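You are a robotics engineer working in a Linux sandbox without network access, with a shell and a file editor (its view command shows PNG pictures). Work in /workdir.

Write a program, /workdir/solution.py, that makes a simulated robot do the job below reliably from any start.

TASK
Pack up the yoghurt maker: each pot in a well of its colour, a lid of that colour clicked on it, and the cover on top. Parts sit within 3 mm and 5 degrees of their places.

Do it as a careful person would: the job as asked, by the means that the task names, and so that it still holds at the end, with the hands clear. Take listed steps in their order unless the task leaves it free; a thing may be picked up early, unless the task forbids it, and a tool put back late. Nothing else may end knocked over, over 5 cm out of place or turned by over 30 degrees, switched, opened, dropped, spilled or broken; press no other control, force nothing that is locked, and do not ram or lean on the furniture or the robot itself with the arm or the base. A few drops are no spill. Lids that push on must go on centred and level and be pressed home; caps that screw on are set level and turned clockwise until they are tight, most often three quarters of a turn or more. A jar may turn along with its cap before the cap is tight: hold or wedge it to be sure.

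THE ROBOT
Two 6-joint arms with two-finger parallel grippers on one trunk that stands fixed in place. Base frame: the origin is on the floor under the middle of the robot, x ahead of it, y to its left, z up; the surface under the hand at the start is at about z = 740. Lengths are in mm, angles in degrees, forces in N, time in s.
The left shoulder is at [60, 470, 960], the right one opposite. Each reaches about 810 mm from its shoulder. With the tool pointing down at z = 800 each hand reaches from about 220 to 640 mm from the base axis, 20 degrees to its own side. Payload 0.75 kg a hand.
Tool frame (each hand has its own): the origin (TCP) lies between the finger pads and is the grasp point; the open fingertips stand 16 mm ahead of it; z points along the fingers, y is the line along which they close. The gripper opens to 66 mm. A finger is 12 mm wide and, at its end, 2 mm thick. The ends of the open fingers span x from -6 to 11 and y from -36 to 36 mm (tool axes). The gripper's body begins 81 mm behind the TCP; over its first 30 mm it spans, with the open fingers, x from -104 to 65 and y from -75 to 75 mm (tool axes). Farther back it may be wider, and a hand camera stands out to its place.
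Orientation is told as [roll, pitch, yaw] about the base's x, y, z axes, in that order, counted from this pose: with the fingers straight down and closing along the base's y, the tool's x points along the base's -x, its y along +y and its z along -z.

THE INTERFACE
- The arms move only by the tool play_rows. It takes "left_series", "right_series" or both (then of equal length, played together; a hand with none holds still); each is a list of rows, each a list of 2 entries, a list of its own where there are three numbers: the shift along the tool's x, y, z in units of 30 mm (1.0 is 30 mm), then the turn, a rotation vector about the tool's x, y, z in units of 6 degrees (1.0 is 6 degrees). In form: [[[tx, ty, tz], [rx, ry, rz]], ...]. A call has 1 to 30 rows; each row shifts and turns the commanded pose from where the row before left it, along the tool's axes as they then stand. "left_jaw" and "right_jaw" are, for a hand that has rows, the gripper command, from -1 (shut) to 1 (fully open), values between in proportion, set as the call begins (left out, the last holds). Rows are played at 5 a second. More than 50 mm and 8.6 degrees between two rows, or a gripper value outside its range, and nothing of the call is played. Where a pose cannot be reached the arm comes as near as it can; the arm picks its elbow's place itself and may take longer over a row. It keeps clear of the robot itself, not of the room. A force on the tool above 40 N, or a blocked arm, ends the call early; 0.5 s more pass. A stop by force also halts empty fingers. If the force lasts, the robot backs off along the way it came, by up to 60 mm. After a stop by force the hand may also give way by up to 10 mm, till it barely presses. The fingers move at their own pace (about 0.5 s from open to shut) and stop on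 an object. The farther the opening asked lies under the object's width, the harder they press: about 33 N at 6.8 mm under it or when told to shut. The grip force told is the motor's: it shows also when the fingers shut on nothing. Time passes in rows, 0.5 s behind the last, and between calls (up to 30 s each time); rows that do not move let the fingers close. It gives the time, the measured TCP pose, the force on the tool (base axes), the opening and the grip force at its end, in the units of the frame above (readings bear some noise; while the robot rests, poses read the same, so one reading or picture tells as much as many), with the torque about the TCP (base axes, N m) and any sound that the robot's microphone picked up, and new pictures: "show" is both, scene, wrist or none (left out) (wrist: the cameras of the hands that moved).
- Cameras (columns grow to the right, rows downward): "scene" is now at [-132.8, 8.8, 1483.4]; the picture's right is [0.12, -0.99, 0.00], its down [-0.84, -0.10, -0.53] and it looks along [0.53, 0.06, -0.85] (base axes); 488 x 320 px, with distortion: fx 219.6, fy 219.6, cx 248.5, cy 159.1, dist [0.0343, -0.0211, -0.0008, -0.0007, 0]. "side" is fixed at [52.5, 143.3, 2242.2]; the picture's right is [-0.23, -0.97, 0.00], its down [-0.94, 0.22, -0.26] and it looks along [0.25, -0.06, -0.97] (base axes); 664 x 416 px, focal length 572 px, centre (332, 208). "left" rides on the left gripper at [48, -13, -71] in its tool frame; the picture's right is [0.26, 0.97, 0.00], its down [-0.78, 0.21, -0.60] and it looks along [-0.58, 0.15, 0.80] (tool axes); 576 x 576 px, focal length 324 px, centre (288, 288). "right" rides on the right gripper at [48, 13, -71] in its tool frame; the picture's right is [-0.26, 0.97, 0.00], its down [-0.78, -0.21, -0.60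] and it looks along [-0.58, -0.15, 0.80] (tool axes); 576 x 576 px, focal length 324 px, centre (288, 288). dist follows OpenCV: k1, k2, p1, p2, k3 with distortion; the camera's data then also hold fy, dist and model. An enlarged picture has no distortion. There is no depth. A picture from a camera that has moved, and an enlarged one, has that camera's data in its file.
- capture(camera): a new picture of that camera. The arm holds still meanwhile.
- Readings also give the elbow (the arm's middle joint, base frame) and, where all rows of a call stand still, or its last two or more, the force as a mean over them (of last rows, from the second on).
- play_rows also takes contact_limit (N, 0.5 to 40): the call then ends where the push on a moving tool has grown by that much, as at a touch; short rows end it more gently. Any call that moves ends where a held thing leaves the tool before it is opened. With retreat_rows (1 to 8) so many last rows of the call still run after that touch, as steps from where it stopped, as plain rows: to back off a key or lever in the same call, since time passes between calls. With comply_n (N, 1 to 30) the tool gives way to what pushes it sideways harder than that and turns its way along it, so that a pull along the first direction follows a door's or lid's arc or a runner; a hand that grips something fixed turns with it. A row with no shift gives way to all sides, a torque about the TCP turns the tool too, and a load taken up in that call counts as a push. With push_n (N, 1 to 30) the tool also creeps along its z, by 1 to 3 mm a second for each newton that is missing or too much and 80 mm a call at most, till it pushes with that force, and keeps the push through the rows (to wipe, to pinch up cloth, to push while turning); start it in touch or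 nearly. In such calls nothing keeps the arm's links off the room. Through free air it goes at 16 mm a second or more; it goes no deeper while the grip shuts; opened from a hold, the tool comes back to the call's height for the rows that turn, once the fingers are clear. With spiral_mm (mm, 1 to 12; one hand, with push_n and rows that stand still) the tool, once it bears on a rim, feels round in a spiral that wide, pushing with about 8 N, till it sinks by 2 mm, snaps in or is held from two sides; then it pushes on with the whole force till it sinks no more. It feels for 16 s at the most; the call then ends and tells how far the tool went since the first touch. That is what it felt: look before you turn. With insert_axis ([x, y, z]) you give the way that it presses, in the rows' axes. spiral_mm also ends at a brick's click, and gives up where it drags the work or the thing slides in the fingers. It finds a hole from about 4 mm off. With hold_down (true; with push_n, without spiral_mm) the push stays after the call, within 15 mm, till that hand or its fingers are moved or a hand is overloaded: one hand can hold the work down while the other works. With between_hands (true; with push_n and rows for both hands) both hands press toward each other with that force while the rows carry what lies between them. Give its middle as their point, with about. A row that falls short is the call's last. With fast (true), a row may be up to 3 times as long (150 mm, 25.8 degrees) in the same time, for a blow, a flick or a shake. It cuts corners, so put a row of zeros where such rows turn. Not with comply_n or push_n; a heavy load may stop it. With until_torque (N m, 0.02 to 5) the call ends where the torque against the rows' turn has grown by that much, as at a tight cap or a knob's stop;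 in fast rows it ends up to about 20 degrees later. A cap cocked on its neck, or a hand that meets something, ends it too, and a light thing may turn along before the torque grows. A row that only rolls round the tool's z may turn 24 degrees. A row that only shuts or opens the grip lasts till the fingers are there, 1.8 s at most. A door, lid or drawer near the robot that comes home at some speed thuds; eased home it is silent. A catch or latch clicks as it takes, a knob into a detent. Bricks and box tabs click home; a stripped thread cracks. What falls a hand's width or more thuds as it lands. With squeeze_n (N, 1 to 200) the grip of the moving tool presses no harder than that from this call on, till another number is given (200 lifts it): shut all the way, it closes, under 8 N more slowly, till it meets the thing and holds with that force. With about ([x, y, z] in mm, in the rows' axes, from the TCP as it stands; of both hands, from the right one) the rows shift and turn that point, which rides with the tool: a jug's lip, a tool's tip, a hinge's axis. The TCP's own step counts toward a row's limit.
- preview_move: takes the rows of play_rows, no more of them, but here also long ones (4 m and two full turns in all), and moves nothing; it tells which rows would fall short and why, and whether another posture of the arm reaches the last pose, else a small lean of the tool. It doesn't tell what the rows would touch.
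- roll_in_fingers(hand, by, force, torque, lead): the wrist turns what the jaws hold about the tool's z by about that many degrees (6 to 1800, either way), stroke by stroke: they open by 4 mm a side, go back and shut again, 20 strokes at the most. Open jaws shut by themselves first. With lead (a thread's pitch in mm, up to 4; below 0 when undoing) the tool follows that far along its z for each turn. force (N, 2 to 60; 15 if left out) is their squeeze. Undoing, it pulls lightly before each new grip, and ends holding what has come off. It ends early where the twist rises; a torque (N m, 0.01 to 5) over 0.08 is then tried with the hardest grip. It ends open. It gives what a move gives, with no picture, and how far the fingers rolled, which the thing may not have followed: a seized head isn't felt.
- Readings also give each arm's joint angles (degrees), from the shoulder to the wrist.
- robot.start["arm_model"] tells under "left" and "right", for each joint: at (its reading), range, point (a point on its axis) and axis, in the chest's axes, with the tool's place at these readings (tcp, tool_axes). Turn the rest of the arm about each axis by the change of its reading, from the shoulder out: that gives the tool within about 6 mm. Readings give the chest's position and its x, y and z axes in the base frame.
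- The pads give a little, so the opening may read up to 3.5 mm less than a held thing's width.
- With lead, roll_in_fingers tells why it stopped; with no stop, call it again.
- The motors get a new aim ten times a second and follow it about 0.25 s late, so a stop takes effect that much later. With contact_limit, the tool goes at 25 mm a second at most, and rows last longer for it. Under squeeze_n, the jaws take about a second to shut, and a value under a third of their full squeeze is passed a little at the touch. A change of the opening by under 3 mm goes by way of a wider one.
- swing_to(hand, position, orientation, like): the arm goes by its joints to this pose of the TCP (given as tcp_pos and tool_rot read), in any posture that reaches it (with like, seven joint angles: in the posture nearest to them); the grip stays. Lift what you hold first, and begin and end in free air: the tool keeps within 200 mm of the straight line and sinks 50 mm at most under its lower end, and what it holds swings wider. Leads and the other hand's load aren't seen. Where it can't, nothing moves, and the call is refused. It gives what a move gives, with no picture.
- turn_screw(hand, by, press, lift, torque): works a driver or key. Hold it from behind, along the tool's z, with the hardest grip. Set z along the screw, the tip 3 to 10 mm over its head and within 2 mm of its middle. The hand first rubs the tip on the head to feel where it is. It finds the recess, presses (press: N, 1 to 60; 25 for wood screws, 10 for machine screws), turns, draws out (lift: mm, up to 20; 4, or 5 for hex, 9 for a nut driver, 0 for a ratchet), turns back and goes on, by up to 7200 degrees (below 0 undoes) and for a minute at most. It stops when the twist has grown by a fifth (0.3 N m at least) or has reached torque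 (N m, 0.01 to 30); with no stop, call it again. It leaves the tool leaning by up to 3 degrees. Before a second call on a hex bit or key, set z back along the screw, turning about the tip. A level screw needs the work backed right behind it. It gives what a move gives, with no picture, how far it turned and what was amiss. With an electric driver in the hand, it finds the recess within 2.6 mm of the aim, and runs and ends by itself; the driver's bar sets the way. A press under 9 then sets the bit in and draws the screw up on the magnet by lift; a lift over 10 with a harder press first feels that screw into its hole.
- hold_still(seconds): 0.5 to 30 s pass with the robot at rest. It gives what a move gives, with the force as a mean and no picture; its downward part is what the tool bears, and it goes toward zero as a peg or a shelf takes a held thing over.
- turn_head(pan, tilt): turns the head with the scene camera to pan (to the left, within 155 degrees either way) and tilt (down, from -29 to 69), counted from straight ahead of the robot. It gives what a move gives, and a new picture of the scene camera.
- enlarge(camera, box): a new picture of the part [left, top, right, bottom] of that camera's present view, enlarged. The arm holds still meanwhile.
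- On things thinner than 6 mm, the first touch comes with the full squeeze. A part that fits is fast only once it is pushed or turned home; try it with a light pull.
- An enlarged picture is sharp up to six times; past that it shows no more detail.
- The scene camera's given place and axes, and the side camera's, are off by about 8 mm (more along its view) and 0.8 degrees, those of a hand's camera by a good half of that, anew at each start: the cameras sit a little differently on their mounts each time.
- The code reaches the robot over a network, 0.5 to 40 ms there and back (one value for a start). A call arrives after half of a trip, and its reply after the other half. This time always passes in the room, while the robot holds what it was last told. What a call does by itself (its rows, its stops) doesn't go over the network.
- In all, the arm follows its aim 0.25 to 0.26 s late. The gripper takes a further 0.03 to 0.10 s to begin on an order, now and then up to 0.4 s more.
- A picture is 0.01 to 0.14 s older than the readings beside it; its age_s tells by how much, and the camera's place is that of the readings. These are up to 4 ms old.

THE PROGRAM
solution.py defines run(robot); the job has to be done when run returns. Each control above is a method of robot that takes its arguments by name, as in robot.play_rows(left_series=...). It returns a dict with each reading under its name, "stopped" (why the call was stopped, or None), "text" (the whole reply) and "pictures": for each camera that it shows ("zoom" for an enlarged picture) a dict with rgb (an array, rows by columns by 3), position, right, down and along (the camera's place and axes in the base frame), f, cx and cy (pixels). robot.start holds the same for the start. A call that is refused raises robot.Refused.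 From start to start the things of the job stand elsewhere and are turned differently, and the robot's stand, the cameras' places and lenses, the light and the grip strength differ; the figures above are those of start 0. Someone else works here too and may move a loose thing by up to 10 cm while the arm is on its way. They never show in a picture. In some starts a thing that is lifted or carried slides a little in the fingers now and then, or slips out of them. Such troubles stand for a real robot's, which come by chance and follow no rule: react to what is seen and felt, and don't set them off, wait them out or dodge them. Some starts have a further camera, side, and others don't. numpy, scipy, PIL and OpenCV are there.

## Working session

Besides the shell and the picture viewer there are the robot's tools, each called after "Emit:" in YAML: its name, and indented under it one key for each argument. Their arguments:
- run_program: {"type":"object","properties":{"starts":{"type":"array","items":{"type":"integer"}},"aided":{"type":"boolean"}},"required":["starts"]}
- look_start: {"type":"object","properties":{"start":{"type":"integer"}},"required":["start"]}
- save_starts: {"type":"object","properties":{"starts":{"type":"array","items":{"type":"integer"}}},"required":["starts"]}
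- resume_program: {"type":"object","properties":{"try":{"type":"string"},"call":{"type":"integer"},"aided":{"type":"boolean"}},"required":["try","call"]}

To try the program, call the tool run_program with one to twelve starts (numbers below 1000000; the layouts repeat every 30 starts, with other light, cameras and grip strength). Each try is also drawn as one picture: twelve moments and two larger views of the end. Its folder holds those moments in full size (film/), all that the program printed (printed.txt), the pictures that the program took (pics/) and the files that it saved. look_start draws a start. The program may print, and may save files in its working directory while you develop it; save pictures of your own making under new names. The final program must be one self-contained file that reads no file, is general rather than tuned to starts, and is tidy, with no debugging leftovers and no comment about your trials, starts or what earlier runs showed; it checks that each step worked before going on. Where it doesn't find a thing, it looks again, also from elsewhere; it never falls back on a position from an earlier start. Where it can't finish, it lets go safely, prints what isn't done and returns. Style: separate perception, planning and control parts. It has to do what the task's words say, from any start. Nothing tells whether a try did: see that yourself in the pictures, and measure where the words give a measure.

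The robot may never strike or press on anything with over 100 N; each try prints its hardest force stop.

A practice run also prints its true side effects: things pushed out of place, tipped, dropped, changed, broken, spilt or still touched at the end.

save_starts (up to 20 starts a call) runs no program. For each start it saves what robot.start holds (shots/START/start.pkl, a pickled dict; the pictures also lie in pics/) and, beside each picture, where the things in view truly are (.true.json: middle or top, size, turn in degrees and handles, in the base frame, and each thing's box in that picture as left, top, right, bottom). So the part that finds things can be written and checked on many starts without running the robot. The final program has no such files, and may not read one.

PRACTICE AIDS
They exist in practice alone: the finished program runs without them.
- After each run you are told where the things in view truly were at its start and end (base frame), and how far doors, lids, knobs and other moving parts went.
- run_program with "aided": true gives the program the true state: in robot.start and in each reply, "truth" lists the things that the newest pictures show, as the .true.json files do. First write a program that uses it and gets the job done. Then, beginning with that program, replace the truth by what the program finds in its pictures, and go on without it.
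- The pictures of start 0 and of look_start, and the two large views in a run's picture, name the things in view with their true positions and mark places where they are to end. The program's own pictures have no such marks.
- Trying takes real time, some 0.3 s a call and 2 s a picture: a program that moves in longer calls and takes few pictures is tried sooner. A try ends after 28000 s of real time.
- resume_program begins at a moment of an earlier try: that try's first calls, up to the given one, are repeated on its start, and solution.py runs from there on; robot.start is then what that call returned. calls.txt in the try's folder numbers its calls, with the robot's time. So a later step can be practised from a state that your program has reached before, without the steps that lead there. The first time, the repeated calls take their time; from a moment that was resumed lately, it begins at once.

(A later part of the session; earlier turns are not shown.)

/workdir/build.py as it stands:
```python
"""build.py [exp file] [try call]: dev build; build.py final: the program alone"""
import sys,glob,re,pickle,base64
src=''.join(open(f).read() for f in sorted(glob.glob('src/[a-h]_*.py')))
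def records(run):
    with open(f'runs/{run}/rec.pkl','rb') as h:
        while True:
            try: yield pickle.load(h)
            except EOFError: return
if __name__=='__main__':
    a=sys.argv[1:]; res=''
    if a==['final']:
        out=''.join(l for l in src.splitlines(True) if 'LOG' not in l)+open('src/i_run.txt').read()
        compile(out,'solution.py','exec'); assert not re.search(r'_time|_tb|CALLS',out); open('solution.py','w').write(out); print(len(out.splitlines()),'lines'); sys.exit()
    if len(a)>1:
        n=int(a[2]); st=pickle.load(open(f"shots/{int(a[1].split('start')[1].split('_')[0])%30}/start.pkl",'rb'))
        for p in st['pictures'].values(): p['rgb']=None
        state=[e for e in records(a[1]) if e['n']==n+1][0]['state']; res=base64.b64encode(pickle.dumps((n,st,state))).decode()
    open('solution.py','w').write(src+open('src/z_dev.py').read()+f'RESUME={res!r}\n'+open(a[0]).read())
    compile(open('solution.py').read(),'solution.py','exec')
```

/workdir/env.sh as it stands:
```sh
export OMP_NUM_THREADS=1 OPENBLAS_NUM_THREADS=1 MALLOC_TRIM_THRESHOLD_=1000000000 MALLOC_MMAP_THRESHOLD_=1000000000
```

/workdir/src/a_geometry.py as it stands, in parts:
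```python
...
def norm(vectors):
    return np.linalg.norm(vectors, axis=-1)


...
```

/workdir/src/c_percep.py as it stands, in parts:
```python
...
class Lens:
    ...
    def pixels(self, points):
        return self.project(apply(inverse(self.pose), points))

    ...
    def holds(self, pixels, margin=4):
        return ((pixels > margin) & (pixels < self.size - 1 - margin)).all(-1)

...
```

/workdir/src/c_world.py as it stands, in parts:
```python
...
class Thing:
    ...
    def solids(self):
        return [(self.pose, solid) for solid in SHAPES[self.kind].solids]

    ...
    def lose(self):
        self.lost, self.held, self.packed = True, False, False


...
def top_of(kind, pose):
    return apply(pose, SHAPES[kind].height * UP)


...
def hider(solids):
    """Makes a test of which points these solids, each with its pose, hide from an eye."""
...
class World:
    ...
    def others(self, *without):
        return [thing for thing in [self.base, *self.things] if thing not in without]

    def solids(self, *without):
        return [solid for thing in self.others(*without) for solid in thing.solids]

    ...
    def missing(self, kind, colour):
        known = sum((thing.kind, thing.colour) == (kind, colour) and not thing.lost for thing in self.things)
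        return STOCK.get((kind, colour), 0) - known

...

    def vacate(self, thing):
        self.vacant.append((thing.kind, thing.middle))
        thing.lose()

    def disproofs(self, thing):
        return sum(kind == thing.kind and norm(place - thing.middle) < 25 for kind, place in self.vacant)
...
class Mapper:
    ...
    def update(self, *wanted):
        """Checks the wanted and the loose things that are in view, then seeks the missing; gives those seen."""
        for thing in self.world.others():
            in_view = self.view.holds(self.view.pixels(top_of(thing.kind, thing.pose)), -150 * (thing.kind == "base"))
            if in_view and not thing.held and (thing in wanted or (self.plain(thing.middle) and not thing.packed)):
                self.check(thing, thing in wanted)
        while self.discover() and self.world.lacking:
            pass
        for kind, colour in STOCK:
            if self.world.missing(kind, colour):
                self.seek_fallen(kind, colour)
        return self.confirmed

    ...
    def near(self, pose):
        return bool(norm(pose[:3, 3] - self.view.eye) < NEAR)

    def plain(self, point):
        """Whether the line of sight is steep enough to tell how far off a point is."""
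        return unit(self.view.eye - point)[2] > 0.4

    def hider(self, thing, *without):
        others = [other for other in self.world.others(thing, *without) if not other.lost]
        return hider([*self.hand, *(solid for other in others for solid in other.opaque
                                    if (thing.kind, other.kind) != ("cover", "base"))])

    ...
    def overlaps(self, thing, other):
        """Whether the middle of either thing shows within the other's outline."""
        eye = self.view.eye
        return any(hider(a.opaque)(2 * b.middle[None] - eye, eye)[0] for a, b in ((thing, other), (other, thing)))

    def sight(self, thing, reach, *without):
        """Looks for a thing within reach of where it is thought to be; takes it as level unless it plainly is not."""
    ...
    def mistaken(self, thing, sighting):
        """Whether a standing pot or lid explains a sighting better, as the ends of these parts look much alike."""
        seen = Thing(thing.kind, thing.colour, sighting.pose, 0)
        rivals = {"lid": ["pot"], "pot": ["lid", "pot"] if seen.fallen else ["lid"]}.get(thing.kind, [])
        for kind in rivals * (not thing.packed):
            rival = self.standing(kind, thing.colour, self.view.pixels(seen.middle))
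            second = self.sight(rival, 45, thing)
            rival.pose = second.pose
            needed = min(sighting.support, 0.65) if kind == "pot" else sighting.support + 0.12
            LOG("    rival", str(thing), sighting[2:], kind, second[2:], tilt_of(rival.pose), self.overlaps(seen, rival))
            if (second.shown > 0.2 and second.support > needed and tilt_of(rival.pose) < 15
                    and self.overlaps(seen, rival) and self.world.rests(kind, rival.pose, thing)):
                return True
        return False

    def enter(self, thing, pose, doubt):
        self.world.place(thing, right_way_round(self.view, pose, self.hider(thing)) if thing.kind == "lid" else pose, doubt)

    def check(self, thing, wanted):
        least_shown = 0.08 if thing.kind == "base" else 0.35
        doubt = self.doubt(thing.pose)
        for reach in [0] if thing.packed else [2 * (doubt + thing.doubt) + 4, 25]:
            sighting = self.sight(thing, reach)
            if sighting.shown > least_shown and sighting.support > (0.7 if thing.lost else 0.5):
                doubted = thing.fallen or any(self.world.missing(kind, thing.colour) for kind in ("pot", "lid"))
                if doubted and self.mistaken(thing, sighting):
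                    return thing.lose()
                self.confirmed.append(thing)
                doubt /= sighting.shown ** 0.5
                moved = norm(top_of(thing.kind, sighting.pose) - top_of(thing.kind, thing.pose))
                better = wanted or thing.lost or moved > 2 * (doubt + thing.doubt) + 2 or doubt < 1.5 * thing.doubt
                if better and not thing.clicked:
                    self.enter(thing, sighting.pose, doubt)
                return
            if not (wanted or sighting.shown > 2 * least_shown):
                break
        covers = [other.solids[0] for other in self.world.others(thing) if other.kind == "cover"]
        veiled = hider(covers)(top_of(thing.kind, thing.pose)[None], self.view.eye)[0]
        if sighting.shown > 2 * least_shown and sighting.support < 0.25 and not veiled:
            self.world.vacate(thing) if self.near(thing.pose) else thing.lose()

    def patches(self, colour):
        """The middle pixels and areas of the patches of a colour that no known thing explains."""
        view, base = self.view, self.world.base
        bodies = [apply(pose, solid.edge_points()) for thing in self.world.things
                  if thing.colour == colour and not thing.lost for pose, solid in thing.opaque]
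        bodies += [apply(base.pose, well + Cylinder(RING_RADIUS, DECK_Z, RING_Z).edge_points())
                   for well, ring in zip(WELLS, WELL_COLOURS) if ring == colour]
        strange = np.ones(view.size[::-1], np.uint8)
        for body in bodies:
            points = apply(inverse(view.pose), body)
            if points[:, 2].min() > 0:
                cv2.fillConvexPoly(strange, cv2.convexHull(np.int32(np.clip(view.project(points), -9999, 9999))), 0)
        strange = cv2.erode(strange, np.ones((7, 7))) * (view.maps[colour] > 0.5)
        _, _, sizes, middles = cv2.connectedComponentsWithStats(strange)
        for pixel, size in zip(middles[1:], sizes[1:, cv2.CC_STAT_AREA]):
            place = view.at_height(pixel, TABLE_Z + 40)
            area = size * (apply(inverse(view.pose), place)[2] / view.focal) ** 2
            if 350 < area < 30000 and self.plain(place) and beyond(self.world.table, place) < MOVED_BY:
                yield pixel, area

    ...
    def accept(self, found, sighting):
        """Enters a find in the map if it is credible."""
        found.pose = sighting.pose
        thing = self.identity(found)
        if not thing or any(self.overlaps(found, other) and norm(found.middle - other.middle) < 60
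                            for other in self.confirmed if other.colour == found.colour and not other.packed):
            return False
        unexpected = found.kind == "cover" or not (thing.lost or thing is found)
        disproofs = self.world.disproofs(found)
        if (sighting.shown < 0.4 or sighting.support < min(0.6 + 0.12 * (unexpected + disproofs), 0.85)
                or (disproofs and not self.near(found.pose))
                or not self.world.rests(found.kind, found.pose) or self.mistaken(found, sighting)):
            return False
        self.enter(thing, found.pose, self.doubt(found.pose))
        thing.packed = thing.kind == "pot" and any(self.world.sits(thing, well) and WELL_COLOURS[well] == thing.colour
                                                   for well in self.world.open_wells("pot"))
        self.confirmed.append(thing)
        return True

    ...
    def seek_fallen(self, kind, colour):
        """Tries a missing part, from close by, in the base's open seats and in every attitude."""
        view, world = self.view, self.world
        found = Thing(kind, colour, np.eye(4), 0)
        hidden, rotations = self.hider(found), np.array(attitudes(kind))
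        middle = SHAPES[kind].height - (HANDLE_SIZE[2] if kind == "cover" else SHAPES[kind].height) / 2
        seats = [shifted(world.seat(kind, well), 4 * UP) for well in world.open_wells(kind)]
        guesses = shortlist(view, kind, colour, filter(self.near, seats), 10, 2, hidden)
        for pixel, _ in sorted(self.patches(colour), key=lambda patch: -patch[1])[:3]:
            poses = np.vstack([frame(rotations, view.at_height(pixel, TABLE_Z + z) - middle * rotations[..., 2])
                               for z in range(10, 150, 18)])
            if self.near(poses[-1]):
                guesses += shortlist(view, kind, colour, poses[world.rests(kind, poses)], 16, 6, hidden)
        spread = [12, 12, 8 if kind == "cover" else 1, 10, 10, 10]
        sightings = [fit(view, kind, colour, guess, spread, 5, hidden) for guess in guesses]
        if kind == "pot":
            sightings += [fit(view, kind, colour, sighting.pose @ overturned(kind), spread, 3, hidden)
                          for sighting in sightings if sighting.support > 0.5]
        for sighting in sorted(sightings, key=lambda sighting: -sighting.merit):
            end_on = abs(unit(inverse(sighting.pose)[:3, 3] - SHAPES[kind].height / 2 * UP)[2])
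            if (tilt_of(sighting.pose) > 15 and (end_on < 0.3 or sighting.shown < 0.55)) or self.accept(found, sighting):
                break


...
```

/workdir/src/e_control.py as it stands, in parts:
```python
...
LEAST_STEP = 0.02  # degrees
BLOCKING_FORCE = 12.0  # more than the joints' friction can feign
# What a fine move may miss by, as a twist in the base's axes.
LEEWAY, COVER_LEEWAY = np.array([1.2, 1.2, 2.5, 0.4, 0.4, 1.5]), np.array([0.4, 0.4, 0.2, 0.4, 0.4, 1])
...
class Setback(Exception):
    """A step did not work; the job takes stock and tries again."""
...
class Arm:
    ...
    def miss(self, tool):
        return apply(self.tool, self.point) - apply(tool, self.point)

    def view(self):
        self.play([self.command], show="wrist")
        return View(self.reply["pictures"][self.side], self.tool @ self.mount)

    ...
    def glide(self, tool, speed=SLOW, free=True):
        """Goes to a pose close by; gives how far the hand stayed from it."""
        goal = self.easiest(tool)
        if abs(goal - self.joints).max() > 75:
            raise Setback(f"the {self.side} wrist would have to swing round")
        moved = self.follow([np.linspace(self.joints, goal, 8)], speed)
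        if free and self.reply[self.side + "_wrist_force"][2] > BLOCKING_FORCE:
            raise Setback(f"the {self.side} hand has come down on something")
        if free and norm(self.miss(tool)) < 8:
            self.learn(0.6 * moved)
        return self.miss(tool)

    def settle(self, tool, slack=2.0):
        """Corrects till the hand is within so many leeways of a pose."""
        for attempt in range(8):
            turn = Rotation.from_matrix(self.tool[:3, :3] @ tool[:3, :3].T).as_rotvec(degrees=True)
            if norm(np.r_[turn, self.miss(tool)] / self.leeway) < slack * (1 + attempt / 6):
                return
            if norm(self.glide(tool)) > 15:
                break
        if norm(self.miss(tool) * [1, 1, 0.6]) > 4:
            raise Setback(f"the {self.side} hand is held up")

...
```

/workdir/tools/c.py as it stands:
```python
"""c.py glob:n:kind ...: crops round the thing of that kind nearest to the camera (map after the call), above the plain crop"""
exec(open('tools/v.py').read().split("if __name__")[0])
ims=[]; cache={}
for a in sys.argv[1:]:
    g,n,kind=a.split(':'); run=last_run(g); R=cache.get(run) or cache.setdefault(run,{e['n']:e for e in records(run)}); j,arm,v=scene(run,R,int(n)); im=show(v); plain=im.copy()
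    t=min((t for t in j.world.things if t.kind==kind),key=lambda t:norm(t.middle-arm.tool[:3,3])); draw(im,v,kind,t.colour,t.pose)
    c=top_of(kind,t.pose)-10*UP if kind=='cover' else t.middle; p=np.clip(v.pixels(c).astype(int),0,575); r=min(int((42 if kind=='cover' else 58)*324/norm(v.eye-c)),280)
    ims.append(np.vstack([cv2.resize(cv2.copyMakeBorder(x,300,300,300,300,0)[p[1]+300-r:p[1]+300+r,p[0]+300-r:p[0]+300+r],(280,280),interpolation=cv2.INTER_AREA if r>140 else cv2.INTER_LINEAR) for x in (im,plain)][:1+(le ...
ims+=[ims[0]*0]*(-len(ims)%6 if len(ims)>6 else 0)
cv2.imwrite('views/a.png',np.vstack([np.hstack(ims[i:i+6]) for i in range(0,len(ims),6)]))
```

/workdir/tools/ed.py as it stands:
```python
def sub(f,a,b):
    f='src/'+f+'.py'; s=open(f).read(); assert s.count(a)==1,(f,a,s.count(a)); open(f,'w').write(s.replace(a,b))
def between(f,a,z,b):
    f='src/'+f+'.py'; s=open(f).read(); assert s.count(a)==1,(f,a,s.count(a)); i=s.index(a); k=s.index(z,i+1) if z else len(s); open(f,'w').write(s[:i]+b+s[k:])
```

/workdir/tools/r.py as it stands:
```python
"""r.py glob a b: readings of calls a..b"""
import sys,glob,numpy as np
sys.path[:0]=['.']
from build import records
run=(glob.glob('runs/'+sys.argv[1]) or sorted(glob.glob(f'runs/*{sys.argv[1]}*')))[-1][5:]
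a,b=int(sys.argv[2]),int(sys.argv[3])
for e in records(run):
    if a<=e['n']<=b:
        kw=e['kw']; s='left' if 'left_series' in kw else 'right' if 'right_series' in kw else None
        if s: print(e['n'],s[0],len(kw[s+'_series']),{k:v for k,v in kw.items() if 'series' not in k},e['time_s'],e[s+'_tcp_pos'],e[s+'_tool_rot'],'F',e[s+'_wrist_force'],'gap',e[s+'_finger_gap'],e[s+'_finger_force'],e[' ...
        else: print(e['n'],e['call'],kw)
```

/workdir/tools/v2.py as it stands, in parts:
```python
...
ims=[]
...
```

```bash
cd /workdir && . ./env.sh && python - <<'E'
exec(open('tools/ed.py').read())
between('c_world','    def check(self, thing, wanted):','    def patches(self','''    def check(self, thing, wanted):
        """Confirms a thing where it is thought to be, or takes it as lost if it plainly is not there."""
        least_shown = 0.08 if thing.kind == "base" else 0.35
        for reach in [0] if thing.packed else [2 * (self.doubt(thing.pose) + thing.doubt) + 4, 25]:
            sighting = self.sight(thing, reach)
            seen = sighting.shown > least_shown and sighting.support > (0.7 if thing.lost else 0.5)
            exposed = sighting.shown > 2 * least_shown
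            if seen or not (wanted or exposed):
                break
        suspect = thing.fallen or any(self.world.missing(kind, thing.colour) for kind in ("pot", "lid"))
        if suspect and self.mistaken(thing, sighting):
            thing.lose()
        elif seen:
            self.confirm(thing, sighting, wanted)
        elif exposed and sighting.support < 0.25 and not self.veiled(thing):
            thing.lose()
            self.world.vacant += [(thing.kind, thing.middle)] * self.near(thing.pose)

    def confirm(self, thing, sighting, wanted):
        self.confirmed.append(thing)
        doubt = self.doubt(thing.pose) / sighting.shown ** 0.5
        moved = norm(top_of(thing.kind, sighting.pose) - top_of(thing.kind, thing.pose))
        better = wanted or thing.lost or moved > 2 * (doubt + thing.doubt) + 2 or doubt < 1.5 * thing.doubt
        if better and not thing.clicked:
            self.enter(thing, sighting.pose, doubt)

    def veiled(self, thing):
        """Whether a thing is seen through the cover."""
        covers = [other.solids[0] for other in self.world.others(thing) if other.kind == "cover"]
        return hider(covers)(top_of(thing.kind, thing.pose)[None], self.view.eye)[0]

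''')
sub('c_world','''            needed = min(sighting.support, 0.65) if kind == "pot" else sighting.support + 0.12
''','''            needed = 0.65 if kind == "pot" else max(sighting.support + 0.12, 0.65)
''')
sub('c_world','''    def vacate(self, thing):
        self.vacant.append((thing.kind, thing.middle))
        thing.lose()
''','''    def vacate(self, thing):
        """Takes a thing as lost because a close look missed it."""
        self.vacant.append((thing.kind, thing.middle))
        thing.lose()
''')
sub('c_world','''        elif exposed and sighting.support < 0.25 and not self.veiled(thing):
            thing.lose()
            self.world.vacant += [(thing.kind, thing.middle)] * self.near(thing.pose)
''','''        elif exposed and sighting.support < 0.25 and not (thing.lost or self.veiled(thing)):
            if self.near(thing.pose):
                self.world.vacate(thing)
            thing.lose()
''')
sub('g_handle','''                thing.lose()
                raise Setback(f"the {thing} is not where it was")''','''                self.world.vacate(thing)
                raise Setback(f"the {thing} is not where it was")''')
E
V=1 python tools/look.py 031_start29:115 +031_start29:120 031_start29:154 +031_start29:160; python tools/r.py 031_start21 78 90; ./L 031_start21 | sed -n '/^ 64/,/^102/p'; ./L 031_start46 | grep -B8 -A4 SETBACK;  ./L 031_start44 | grep -B8 -A4 SETBACK
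```

```text
    rival blue pot [0.7  0.92] lid [0.7  0.71] 0.02 True
    rival blue pot [0.7  0.92] pot [0.37 0.98] 0.01 True
    rival blue pot [0.72 0.91] lid [0.7  0.71] 0.02 True
    rival blue pot [0.72 0.91] pot [0.37 0.98] 0.01 True
    rival blue pot [0.7  0.91] lid [0.7  0.71] 0.02 True
    rival blue pot [0.7  0.91] pot [0.37 0.98] 0.01 True
    rival blue pot [0.41 0.69] lid [0.8  0.39] 7.3 True
031_start29:115 13.2s | blue pot  [ 450. -228.  759.] tilt 11
+031_start29:120 0.4s | blue pot  [ 446. -232.  746.] tilt 0
    rival blue lid [0.31 0.69] pot [0.3  0.97] 0.01 True
    rival blue pot [0.99 0.69] lid [0.89 1.  ] 0.01 True
    rival blue lid [0.89 1.  ] pot [0.95 0.27] 4.9 True
031_start29:154 10.5s | blue lid  [ 326. -214.  746.] tilt 0 | blue pot LOST [ 308. -213.  823.] tilt 162
    rival blue lid [0.88 1.  ] pot [0.94 0.24] 3.5 True
    rival blue pot [0.98 0.72] lid [0 0] 0.0 True
    rival blue pot [0.98 0.72] pot [0.95 0.26] 10.37 True
+031_start29:160 0.8s | blue pot  [ 305. -213.  827.] tilt 161
78 l 4 {} 174.6 [558.7, 61.5, 845.9] [0.6, -17.5, -40.1] F [-12.1, 9.7, -0.7] gap 53.6 21.1  
79 l 3 {} 175.7 [562.8, 57.8, 856.7] [0.6, -20.1, -40.1] F [14.6, -11.9, -1.8] gap 53.6 21.2  
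80 l 4 {} 177.0 [562.9, 57.7, 859.1] [0.6, -20.5, -40.1] F [8.1, -6.0, -3.0] gap 53.6 20.9  
81 l 4 {} 178.4 [561.7, 59.5, 857.3] [0.8, -20.0, -40.1] F [3.9, -1.9, -3.0] gap 53.6 20.7  
82 l 4 {} 179.7 [562.4, 58.5, 856.3] [0.7, -20.4, -40.1] F [7.3, -5.6, -2.9] gap 53.6 20.7  
83 l 4 {} 181.1 [562.4, 58.6, 855.9] [0.8, -20.4, -40.0] F [14.1, -10.2, -1.3] gap 53.6 21.2  
84 l 4 {} 182.4 [561.7, 58.5, 857.5] [0.7, -20.2, -40.0] F [-4.1, 4.7, -2.7] gap 53.6 21.0  
85 l 4 {} 183.8 [562.0, 58.0, 857.2] [0.7, -20.4, -40.1] F [3.8, -3.5, -3.1] gap 53.6 20.8  
86 l 4 {} 185.1 [562.1, 58.9, 856.8] [0.9, -20.3, -40.0] F [-1.1, 1.6, -3.4] gap 53.6 21.3  
87 l 23 {} 190.4 [414.7, 393.8, 830.0] [-0.2, -21.0, -42.3] F [-1.9, 0.3, -2.1] gap 53.6 21.1  
88 l 1 {'show': 'wrist'} 191.2 [415.1, 393.9, 830.1] [-0.1, -21.0, -42.3] F [-1.7, -0.9, -1.8] gap 53.6 21.8  
89 l 5 {} 193.1 [403.5, 395.6, 811.3] [-0.8, -18.5, -42.2] F [-3.4, 0.5, -0.2] gap 53.6 21.1  
90 l 2 {} 194.0 [408.1, 395.4, 814.4] [-0.4, -18.7, -42.9] F [-5.8, 0.0, -0.1] gap 53.6 20.8  
 64   look 0.4s 3 yellow pot [-0.6 -1.4  0.8]
 64 MOVE left yellow pot 0 False 2.29 20.00
 67   look 0.4s 4 yellow pot [0.3 0.1 0.1]
 70   look 0.3s 3 yellow pot [-0.1  0.2  0.2]
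 73   gap 53.60 [ 0.65  0.48 -0.12] [379.07 179.32 739.58] 0.04
 75   in hand [ 0.2  -0.28 -0.    0.38  0.66  0.11] (0.94 0.97) 53.60
 75   look 0.3s 1 base [1.3 0.5 0.4]
 77   in hand [ 0.08 -0.03  0.    0.06  0.1  -0.01] (0.93 0.98) 53.60
 77   look 0.2s 1 base [-0.1  0.   0.3]
 86 SETBACK the left hand is held up
 88   in hand [ 0.02  0.14  0.   -0.32  0.02 -0.05] (0.92 1.00) 53.60
 88   look 0.2s 0
 93   settled 4 [ 0.83  0.3  -0.  ]
101   look 0.6s 3 yellow pot [-0.8 -0.4 -0.8]
102 MOVE left yellow pot 0 False 2.77 20.00
 83   look 0.3s 2 red pot [-0.1  0.8 -0.2]
 83   left [  0.01   0.05 137.31  -0.4   -0.42  -0.83] True
 83 MOVE right red pot None ([400. -70. 748.] 0.00) 7.15 -10.00
 86   look 0.5s 4 red pot [ 2.3  0.8 -1.1] tilt 17 yellow pot [ 4.6  4.  -6.1] tilt 11
 89   look 0.4s 3 red pot [-0.4 -0.1  0.2] tilt 16
 91   gap 53.00 [0.6  0.12 0.92] [ 524.09 -191.9   745.14] 15.81
 93   in hand [ 0.04  0.13 -0.   -0.8  -0.09 -0.19] (0.97 0.97) 52.80
 93   look 0.2s 0
102 SETBACK the right hand is held up
105   in hand [ 0.05  0.01 -0.   -0.01  0.06  0.01] (0.97 0.96) 52.80
105   look 0.1s 0
108   settled 2 [ 0.63 -0.76 -0.76]
116   look 0.8s 6 red pot [ 1.4  1.2 -0.4]
242   settled 1 [-0.54 -0.11 -1.24]
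243   enter [0.85 1.21 6.21]
245   pressed 14 [-0.76 -0.83 -0.25] True
250   look 0.3s 3 yellow lid [ 0.7 -0.3 -0. ]
250   left [  0.     0.   136.44  -0.2   -0.19  -0.  ] True
250 MOVE left red lid 1 False 3.12 7.00
253   look 0.2s 1 red lid [-0.2 -0.3 -0.7]
256   look 3.1s 0 LOST red lid UNSEEN red lid
256 SETBACK the red lid is not where it was
261   look 3.1s 3 LOST red lid
263   look 0.8s 4 red lid [  6.9 -77.3  -1.3]
263 MOVE left red lid 1 False 2.64 7.00
265   look 0.3s 1 red lid [-0.  -0.1  1.4]
--
347   enter [ 0.34 -1.37  5.98]
349   pressed 14 [-1.23  0.42 -0.13] True
354   look 0.3s 2 yellow lid [ 0.6  0.3 -0.1]
354   left [-0.   -0.   44.    0.66  0.31  0.  ] True
354 MOVE right red lid 5 False 9.50 40.00
357   look 0.1s 1 red lid [-3.7  0.4  0.8] tilt 16
360   look 0.1s 1 red lid [-0.3  0.4  0.5] tilt 15
363   gap 55.30 [-1.32 -1.65 -1.28] [ 386.19 -354.05  746.08] 15.10
363 SETBACK there is no way to set the red lid down there
366   in hand [ 0.49 -1.84  0.    1.5   0.24  0.84] (0.64 0.87) 55.30
366   look 0.0s 0
369   settled 2 [-0.36 -0.5  -0.92]
377   look 0.2s 1 red lid [-0.3 -0.9 -1.4]
```

```bash
cd /workdir && . ./env.sh && python - <<'E'
exec(open('tools/ed.py').read())
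sub('c_world','''        for thing in self.world.others():
            in_view = self.view.holds(self.view.pixels(top_of(thing.kind, thing.pose)), -150 * (thing.kind == "base"))
            if in_view and not thing.held and (thing in wanted or (self.plain(thing.middle) and not thing.packed)):
                self.check(thing, thing in wanted)
''','''        for thing in sorted(self.world.others(), key=lambda thing: thing.lost):
            in_view = self.view.holds(self.view.pixels(thing.middle), -150 * (thing.kind == "base"))
            if not in_view or thing.held or not (thing in wanted or (self.plain(thing.middle) and not thing.packed)):
                continue
            if thing.lost and thing.kind != "base":
                self.accept(copy(thing), self.sight(thing, 25))
            else:
                self.check(thing, thing in wanted)
''')
sub('c_world','sighting.support > (0.7 if thing.lost else 0.5)\n','sighting.support > 0.5\n')
sub('c_world','not (thing.lost or self.veiled(thing))','not self.veiled(thing)')
sub('c_world','''        if not thing or any(self.overlaps(found, other) and norm(found.middle - other.middle) < 60
                            for other in self.confirmed if other.colour == found.colour and not other.packed):
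            return False
''','''        kin = [other for other in self.world.others(thing) if other.colour == found.colour and not (other.lost or other.packed)]
        if not thing or any(self.overlaps(found, other) and norm(found.middle - other.middle) < 60 for other in kin):
            return False
''')
E
V=1 python tools/look.py 031_start29:154 +031_start29:160; cat tools/m2.py; python tools/m2.py 031_start21:74:86 031_start46:92:102
```

```text
    rival blue lid [0.31 0.69] pot [0.3  0.97] 0.01 True
    rival blue pot [0.99 0.69] lid [0.89 1.  ] 0.01 True
    rival blue lid [0.89 1.  ] pot [0.95 0.27] 4.9 True
031_start29:154 9.8s | blue lid  [ 326. -214.  746.] tilt 0 | blue pot LOST [ 308. -213.  823.] tilt 162
    rival blue lid [0.88 1.  ] pot [0.94 0.24] 3.5 True
    rival blue pot [0.4  0.93] lid [0.32 0.59] 10.7 True
+031_start29:160 10.0s | blue pot  [ 447. -232.  746.] tilt 2
"""m2.py run a b: joints, command and reading"""
exec(open('tools/v.py').read().split("if __name__")[0])
for a in sys.argv[1:]:
    run,lo,hi=a.split(':'); run=last_run(run); R={e['n']:e for e in records(run)}; print(run)
    for n in range(int(lo),int(hi)+1):
        e=R[n]; kw=e['kw']; s='left' if 'left_series' in kw else 'right' if 'right_series' in kw else None
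        if not s: continue
        A=state(R.get(n+1,e))['arms'][s=='right']
        print(n,s[0],len(kw[s+'_series']),'P' if 'show' in kw else 'J' if s+'_jaw' in kw else ' ',np.array(e[s+'_tcp_pos']),'F',np.array(e[s+'_wrist_force']).round(0),'q',A['reading'].round(1),'c-q',(A['command']-A['reading']).round(2),A['way'].astype(int))
031_start21
74 l 17   [554.7  60.8 875.1] F [-12.  10.  -1.] q [39.9 54.3 39.9 -1.1 66.9  0.3] c-q [-0.28 -0.74 -0.93  0.05  0.03 -0.22] [-1  1 -1  1  1 -1]
75 l 1 P [554.8  60.8 875.1] F [-13.  10.  -2.] q [39.9 54.4 39.9 -1.1 67.   0.3] c-q [-0.27 -0.77 -0.87  0.05  0.   -0.21] [-1  1 -1  1 -1 -1]
76 l 5   [560.   61.  858.5] F [-13.  10.  -1.] q [39.6 56.7 38.5 -1.  66.2 -0.1] c-q [-0.29 -1.04  0.54  0.18 -0.44 -0.25] [-1  1 -1  1 -1 -1]
77 l 1 P [560.1  61.  858.6] F [-12.  10.  -0.] q [39.6 56.7 38.4 -1.  66.3 -0.1] c-q [-0.29 -1.07  0.61  0.18 -0.48 -0.24] [-1  1 -1  1 -1 -1]
78 l 4   [558.7  61.5 845.9] F [-12.  10.  -1.] q [39.4 58.1 37.9 -0.4 66.5 -0.4] c-q [-0.25 -1.    1.12 -0.02 -0.25 -0.12] [ 1 -1  1 -1 -1  1]
79 l 3   [562.8  57.8 856.7] F [ 15. -12.  -2.] q [39.5 56.6 39.4 -0.4 63.9 -0.4] c-q [ 0.34 -2.61  1.57 -0.24 -0.3   0.43] [ 1 -1  1 -1 -1  1]
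80 l 4   [562.9  57.7 859.1] F [ 8. -6. -3.] q [39.5 56.  40.1 -0.4 63.4 -0.4] c-q [ 0.32 -2.08  0.9  -0.24  0.24  0.43] [ 1 -1  1 -1 -1  1]
81 l 4   [561.7  59.5 857.3] F [ 4. -2. -3.] q [39.5 55.9 40.6 -0.7 63.5 -0.3] c-q [ 0.32 -1.96  0.78 -0.01  0.08  0.32] [ 1 -1  1  1 -1  1]
82 l 4   [562.4  58.5 856.3] F [ 7. -6. -3.] q [39.5 55.9 40.8 -0.5 62.9 -0.3] c-q [ 0.32 -1.97  0.77 -0.03  0.27  0.37] [ 1 -1  1 -1  1  1]
83 l 4   [562.4  58.6 855.9] F [ 14. -10.  -1.] q [39.5 55.9 40.9 -0.7 62.8 -0.1] c-q [ 0.28 -1.97  0.65  0.06  0.44  0.16] [ 1 -1  1  1  1 -1]
84 l 4   [561.7  58.5 857.5] F [-4.  5. -3.] q [39.5 55.9 40.6 -0.6 63.3 -0.2] c-q [ 0.26 -1.95  0.99  0.04 -0.12 -0.23] [ 1 -1  1  1 -1 -1]
85 l 4   [562.   58.  857.2] F [ 4. -4. -3.] q [39.5 55.9 40.7 -0.6 63.  -0.3] c-q [ 0.26 -1.94  0.88  0.    0.12 -0.13] [ 1 -1  1 -1  1  1]
86 l 4   [562.1  58.9 856.8] F [-1.  2. -3.] q [39.5 55.8 40.9 -0.8 63.  -0.1] c-q [ 0.25 -1.89  0.76  0.16  0.16  0.11] [-1 -1 -1 -1  1  1]
031_start46
92 r 14   [405.4 -73.4 828.8] F [ -9. -11.  -1.] q [50.  51.7 52.6 -2.8 86.4  8.7] c-q [ 0.28 -0.56 -0.93 -0.05  0.03  0.22] [ 1  1 -1 -1  1  1]
93 r 1 P [405.4 -73.3 828.9] F [ -8. -10.  -0.] q [50.  51.7 52.6 -2.8 86.4  8.7] c-q [ 0.27 -0.58 -0.88 -0.05 -0.    0.22] [ 1  1 -1 -1 -1 -1]
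94 r 4   [408.9 -70.  821.1] F [-2.  0.  1.] q [50.  52.6 52.3 -3.  84.9  8.7] c-q [ 0.27 -0.47 -0.57 -0.09  0.04 -0.24] [ 1  1 -1 -1  1 -1]
95 r 2   [408.4 -71.9 818.6] F [-3. -4.  0.] q [50.1 53.  52.2 -3.3 85.2  8.6] c-q [ 0.24 -0.54 -0.5   0.04  0.06 -0.22] [ 1  1 -1  1  1 -1]
96 r 2   [405.9 -74.  815.6] F [ -8. -11.   0.] q [50.1 53.5 52.  -3.2 86.2  8.4] c-q [ 0.24 -1.05 -0.25  0.05 -0.25 -0.03] [ 1  1 -1  1 -1  1]
97 r 2   [409.  -69.9 819.9] F [ -9. -10.  -1.] q [50.1 53.6 50.8 -3.1 86.2  8.6] c-q [ 0.25 -1.15 -0.64 -0.04 -0.13  0.21] [ 1  1 -1 -1  1 -1]
98 r 2   [408.8 -69.8 817.1] F [2. 2. 1.] q [50.1 53.9 50.8 -3.1 86.1  8.7] c-q [ 0.23 -0.57 -0.63 -0.09  0.27 -0.24] [ 1  1 -1 -1  1 -1]
99 r 2   [405.8 -73.3 813.3] F [-6. -6. -0.] q [50.1 54.4 50.7 -3.  87.1  8.6] c-q [ 0.23 -1.09 -0.57 -0.12 -0.15 -0.2 ] [-1 -1  1  1 -1  1]
100 r 2   [406.2 -73.9 810. ] F [ 9. 12. -5.] q [50.1 53.5 52.9 -3.2 84.7  8.6] c-q [-0.37 -2.67 -0.12  0.28 -0.01  0.2 ] [-1 -1  1  1 -1  1]
101 r 4   [405.3 -75.2 809.2] F [ 3.  1. -5.] q [50.  53.4 53.3 -3.2 84.7  8.7] c-q [-0.33 -2.6  -0.46  0.22 -0.05  0.16] [-1 -1  1  1 -1 -1]
102 r 4   [406.4 -74.6 809.5] F [ 3.  5. -5.] q [50.  53.4 53.2 -3.1 84.5  8.6] c-q [-0.25 -2.74 -0.38  0.18 -0.07 -0.22] [-1 -1  1  1 -1 -1]
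```

```bash
cd /workdir && . ./env.sh && python - <<'E'
exec(open('tools/ed.py').read())
sub('e_control','if free and norm(self.miss(tool)) < 8:','if free and norm(self.miss(tool)) < MOST_MISS:')
sub('e_control','if norm(self.glide(tool)) > 15:','if norm(self.glide(tool)) > MOST_MISS:')
sub('e_control','BLOCKING_FORCE = 12.0  # more than the joints\' friction can feign\n','BLOCKING_FORCE, MOST_MISS = 12.0, 16.0  # more than the joints\' friction can account for\n')
E
./L 031_start24 | sed -n '/^126/,/^177/p;/^477/,/^524/p'; python tools/c.py 031_start24:135:pot 031_start24:137:pot 031_start24:148:pot 031_start24:150:pot 031_start24:156:pot 031_start24:167:pot
```

```text
126   look 0.3s 2 blue pot [-0.2  0.2  0.5]
126   left [ 0.01 -0.03 41.08 -0.27  0.62  0.74] True
126 MOVE right blue pot 3 False 6.54 40.00
129   look 0.2s 1 blue pot [-2.8  2.4 -3. ]
132   look 0.2s 1 blue pot [-0.   0.3  0.2]
135   gap 52.40 [ 0.23  0.62 -0.31] [ 401.34 -342.96  737.19] 0.05
137   in hand [ 1.67  9.87 -0.15  5.99  0.78 -9.51] (0.98 0.68) 52.40
137   look 0.2s 1 base [-2.3 -0.2 -0.1]
139   in hand [-0.03  0.15 -0.    0.16 -0.16 -0.13] (0.87 0.61) 52.40
139   look 0.1s 1 base [-0.3  0.2  0.5]
142   settled 2 [0.14 0.15 1.36]
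143   enter [ 0.27  0.82 20.76]
146   floor [ 4.85  5.76 15.62]
148   in hand [-1.69  3.88 -0.05 -7.11  0.55 10.73] (0.95 0.56) 52.70
148   look 0.2s 1 base [-0.  -0.   0.1]
150   in hand [ 0.01 -0.31 -0.   -0.1  -0.09  0.09] (0.95 0.58) 52.70
150   look 0.2s 1 base [-0.4  0.2 -0.1]
151   settled 0 [ 0.55 -0.02  0.28]
152   enter [ 4.73  3.8  26.52]
156   in hand [-2.37  5.31  0.21  0.77 -1.07  1.46] (0.96 0.63) 52.70
156   look 0.2s 1 base [ 0.1 -0.1 -0. ]
158   in hand [-0.08 -0.82  0.    0.64 -0.31  0.33] (0.96 0.57) 52.70
158   look 0.3s 1 base [-0.5  0.3 -0. ]
161   settled 2 [-0.28  0.67 -0.06]
162   enter [ 2.28  3.34 30.87]
164 SETBACK the blue pot does not go into its place
167   in hand [-0.62  5.8   0.26 -9.05 -0.7  -0.75] (0.95 0.55) 52.70
167   look 0.1s 0
169   settled 1 [0.72 0.5  0.57]
177   look 0.2s 1 blue pot [-9.4  4.5 -3.5]
477   look 0.3s 2 red lid [ 0.8 -0.   0.3]
477 MOVE left red lid 5 False 2.18 15.00
480   look 0.2s 1 red lid [1.1 0.6 1.2]
483   look 0.2s 1 red lid [-0.2  0.2 -0.1]
486   gap 55.80 [-0.21 -0.35 -0.35] [382.58 -58.81 747.71] 0.01
488   in hand [-0.01 -0.36 -0.   -1.11 -0.14  0.15] (0.81 0.91) 55.80
488   look 0.3s 0 UNSEEN base
490   in hand [ 0.06  0.17  0.   -0.06 -0.03  0.1 ] (0.82 0.97) 55.80
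490   look 0.3s 0 UNSEEN base
492   settled 1 [-0.38  0.4  -0.73]
493   enter [ 2.11 -1.45  8.75]
497   in hand [ 0.16 -0.55  0.    0.03  0.06  0.19] (0.82 0.87) 55.80
497   look 0.3s 0 UNSEEN base
499   in hand [ 0.21  0.21  0.   -0.04  0.02  0.05] (0.82 0.97) 55.80
499   look 0.2s 0 UNSEEN base
503   settled 3 [-0.19 -0.82 -0.41]
504   enter [ 2.01 -0.16  8.77]
508   pressed 14 [ 0.53  2.41 -0.37] False
510   pressed 22 [ -4.38   6.65 -11.65] False
515   look 0.3s 2 red lid [0.8 0.5 4.1] tilt 10
520   pushed [ 2.7  -0.91  2.01] True
522   left [ 0.   -0.   -0.   -0.14 -0.45  0.  ] True
524   look 0.6s 6 UNSEEN blue lid red lid [ 0.8  0.1 -0.1] yellow lid [ 0.9  0.1 -0. ] yellow lid [ 0.8 -0.   0. ] red lid [ 0.7 -0.  -0. ] blue lid [ 0.7  0.1 -0.1]Traceback (most recent call last):
  File "/workdir/tools/c.py", line 5, in <module>
    g,n,kind=a.split(':'); run=last_run(g); R=cache.get(run) or cache.setdefault(run,{e['n']:e for e in records(run)}); j,arm,v=scene(run,R,int(n)); im=show(v); plain=im.copy()
                                                                                                                                ~~~~~^^^^^^^^^^^^^^
  File "<string>", line 8, in scene
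IndexError: list index out of range
```

View /workdir/views/a.png

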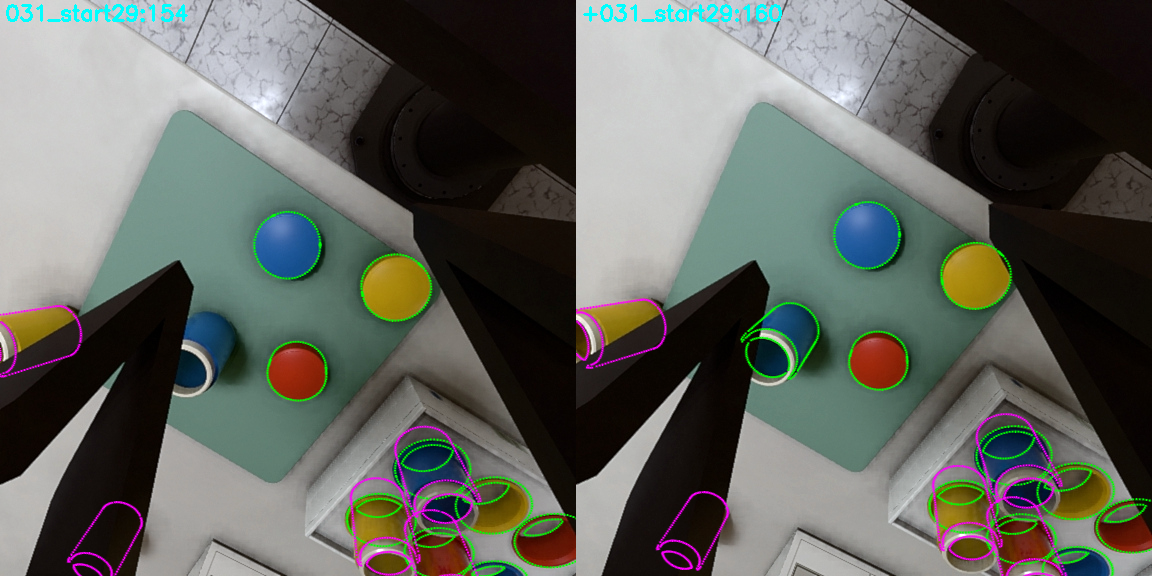

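```bash
cd /workdir && . ./env.sh && python tools/v2.py 031_start24:137 031_start24:148 031_start24:156 031_start24:488 031_start24:499 031_start24:515
```

```text
(no output)
```

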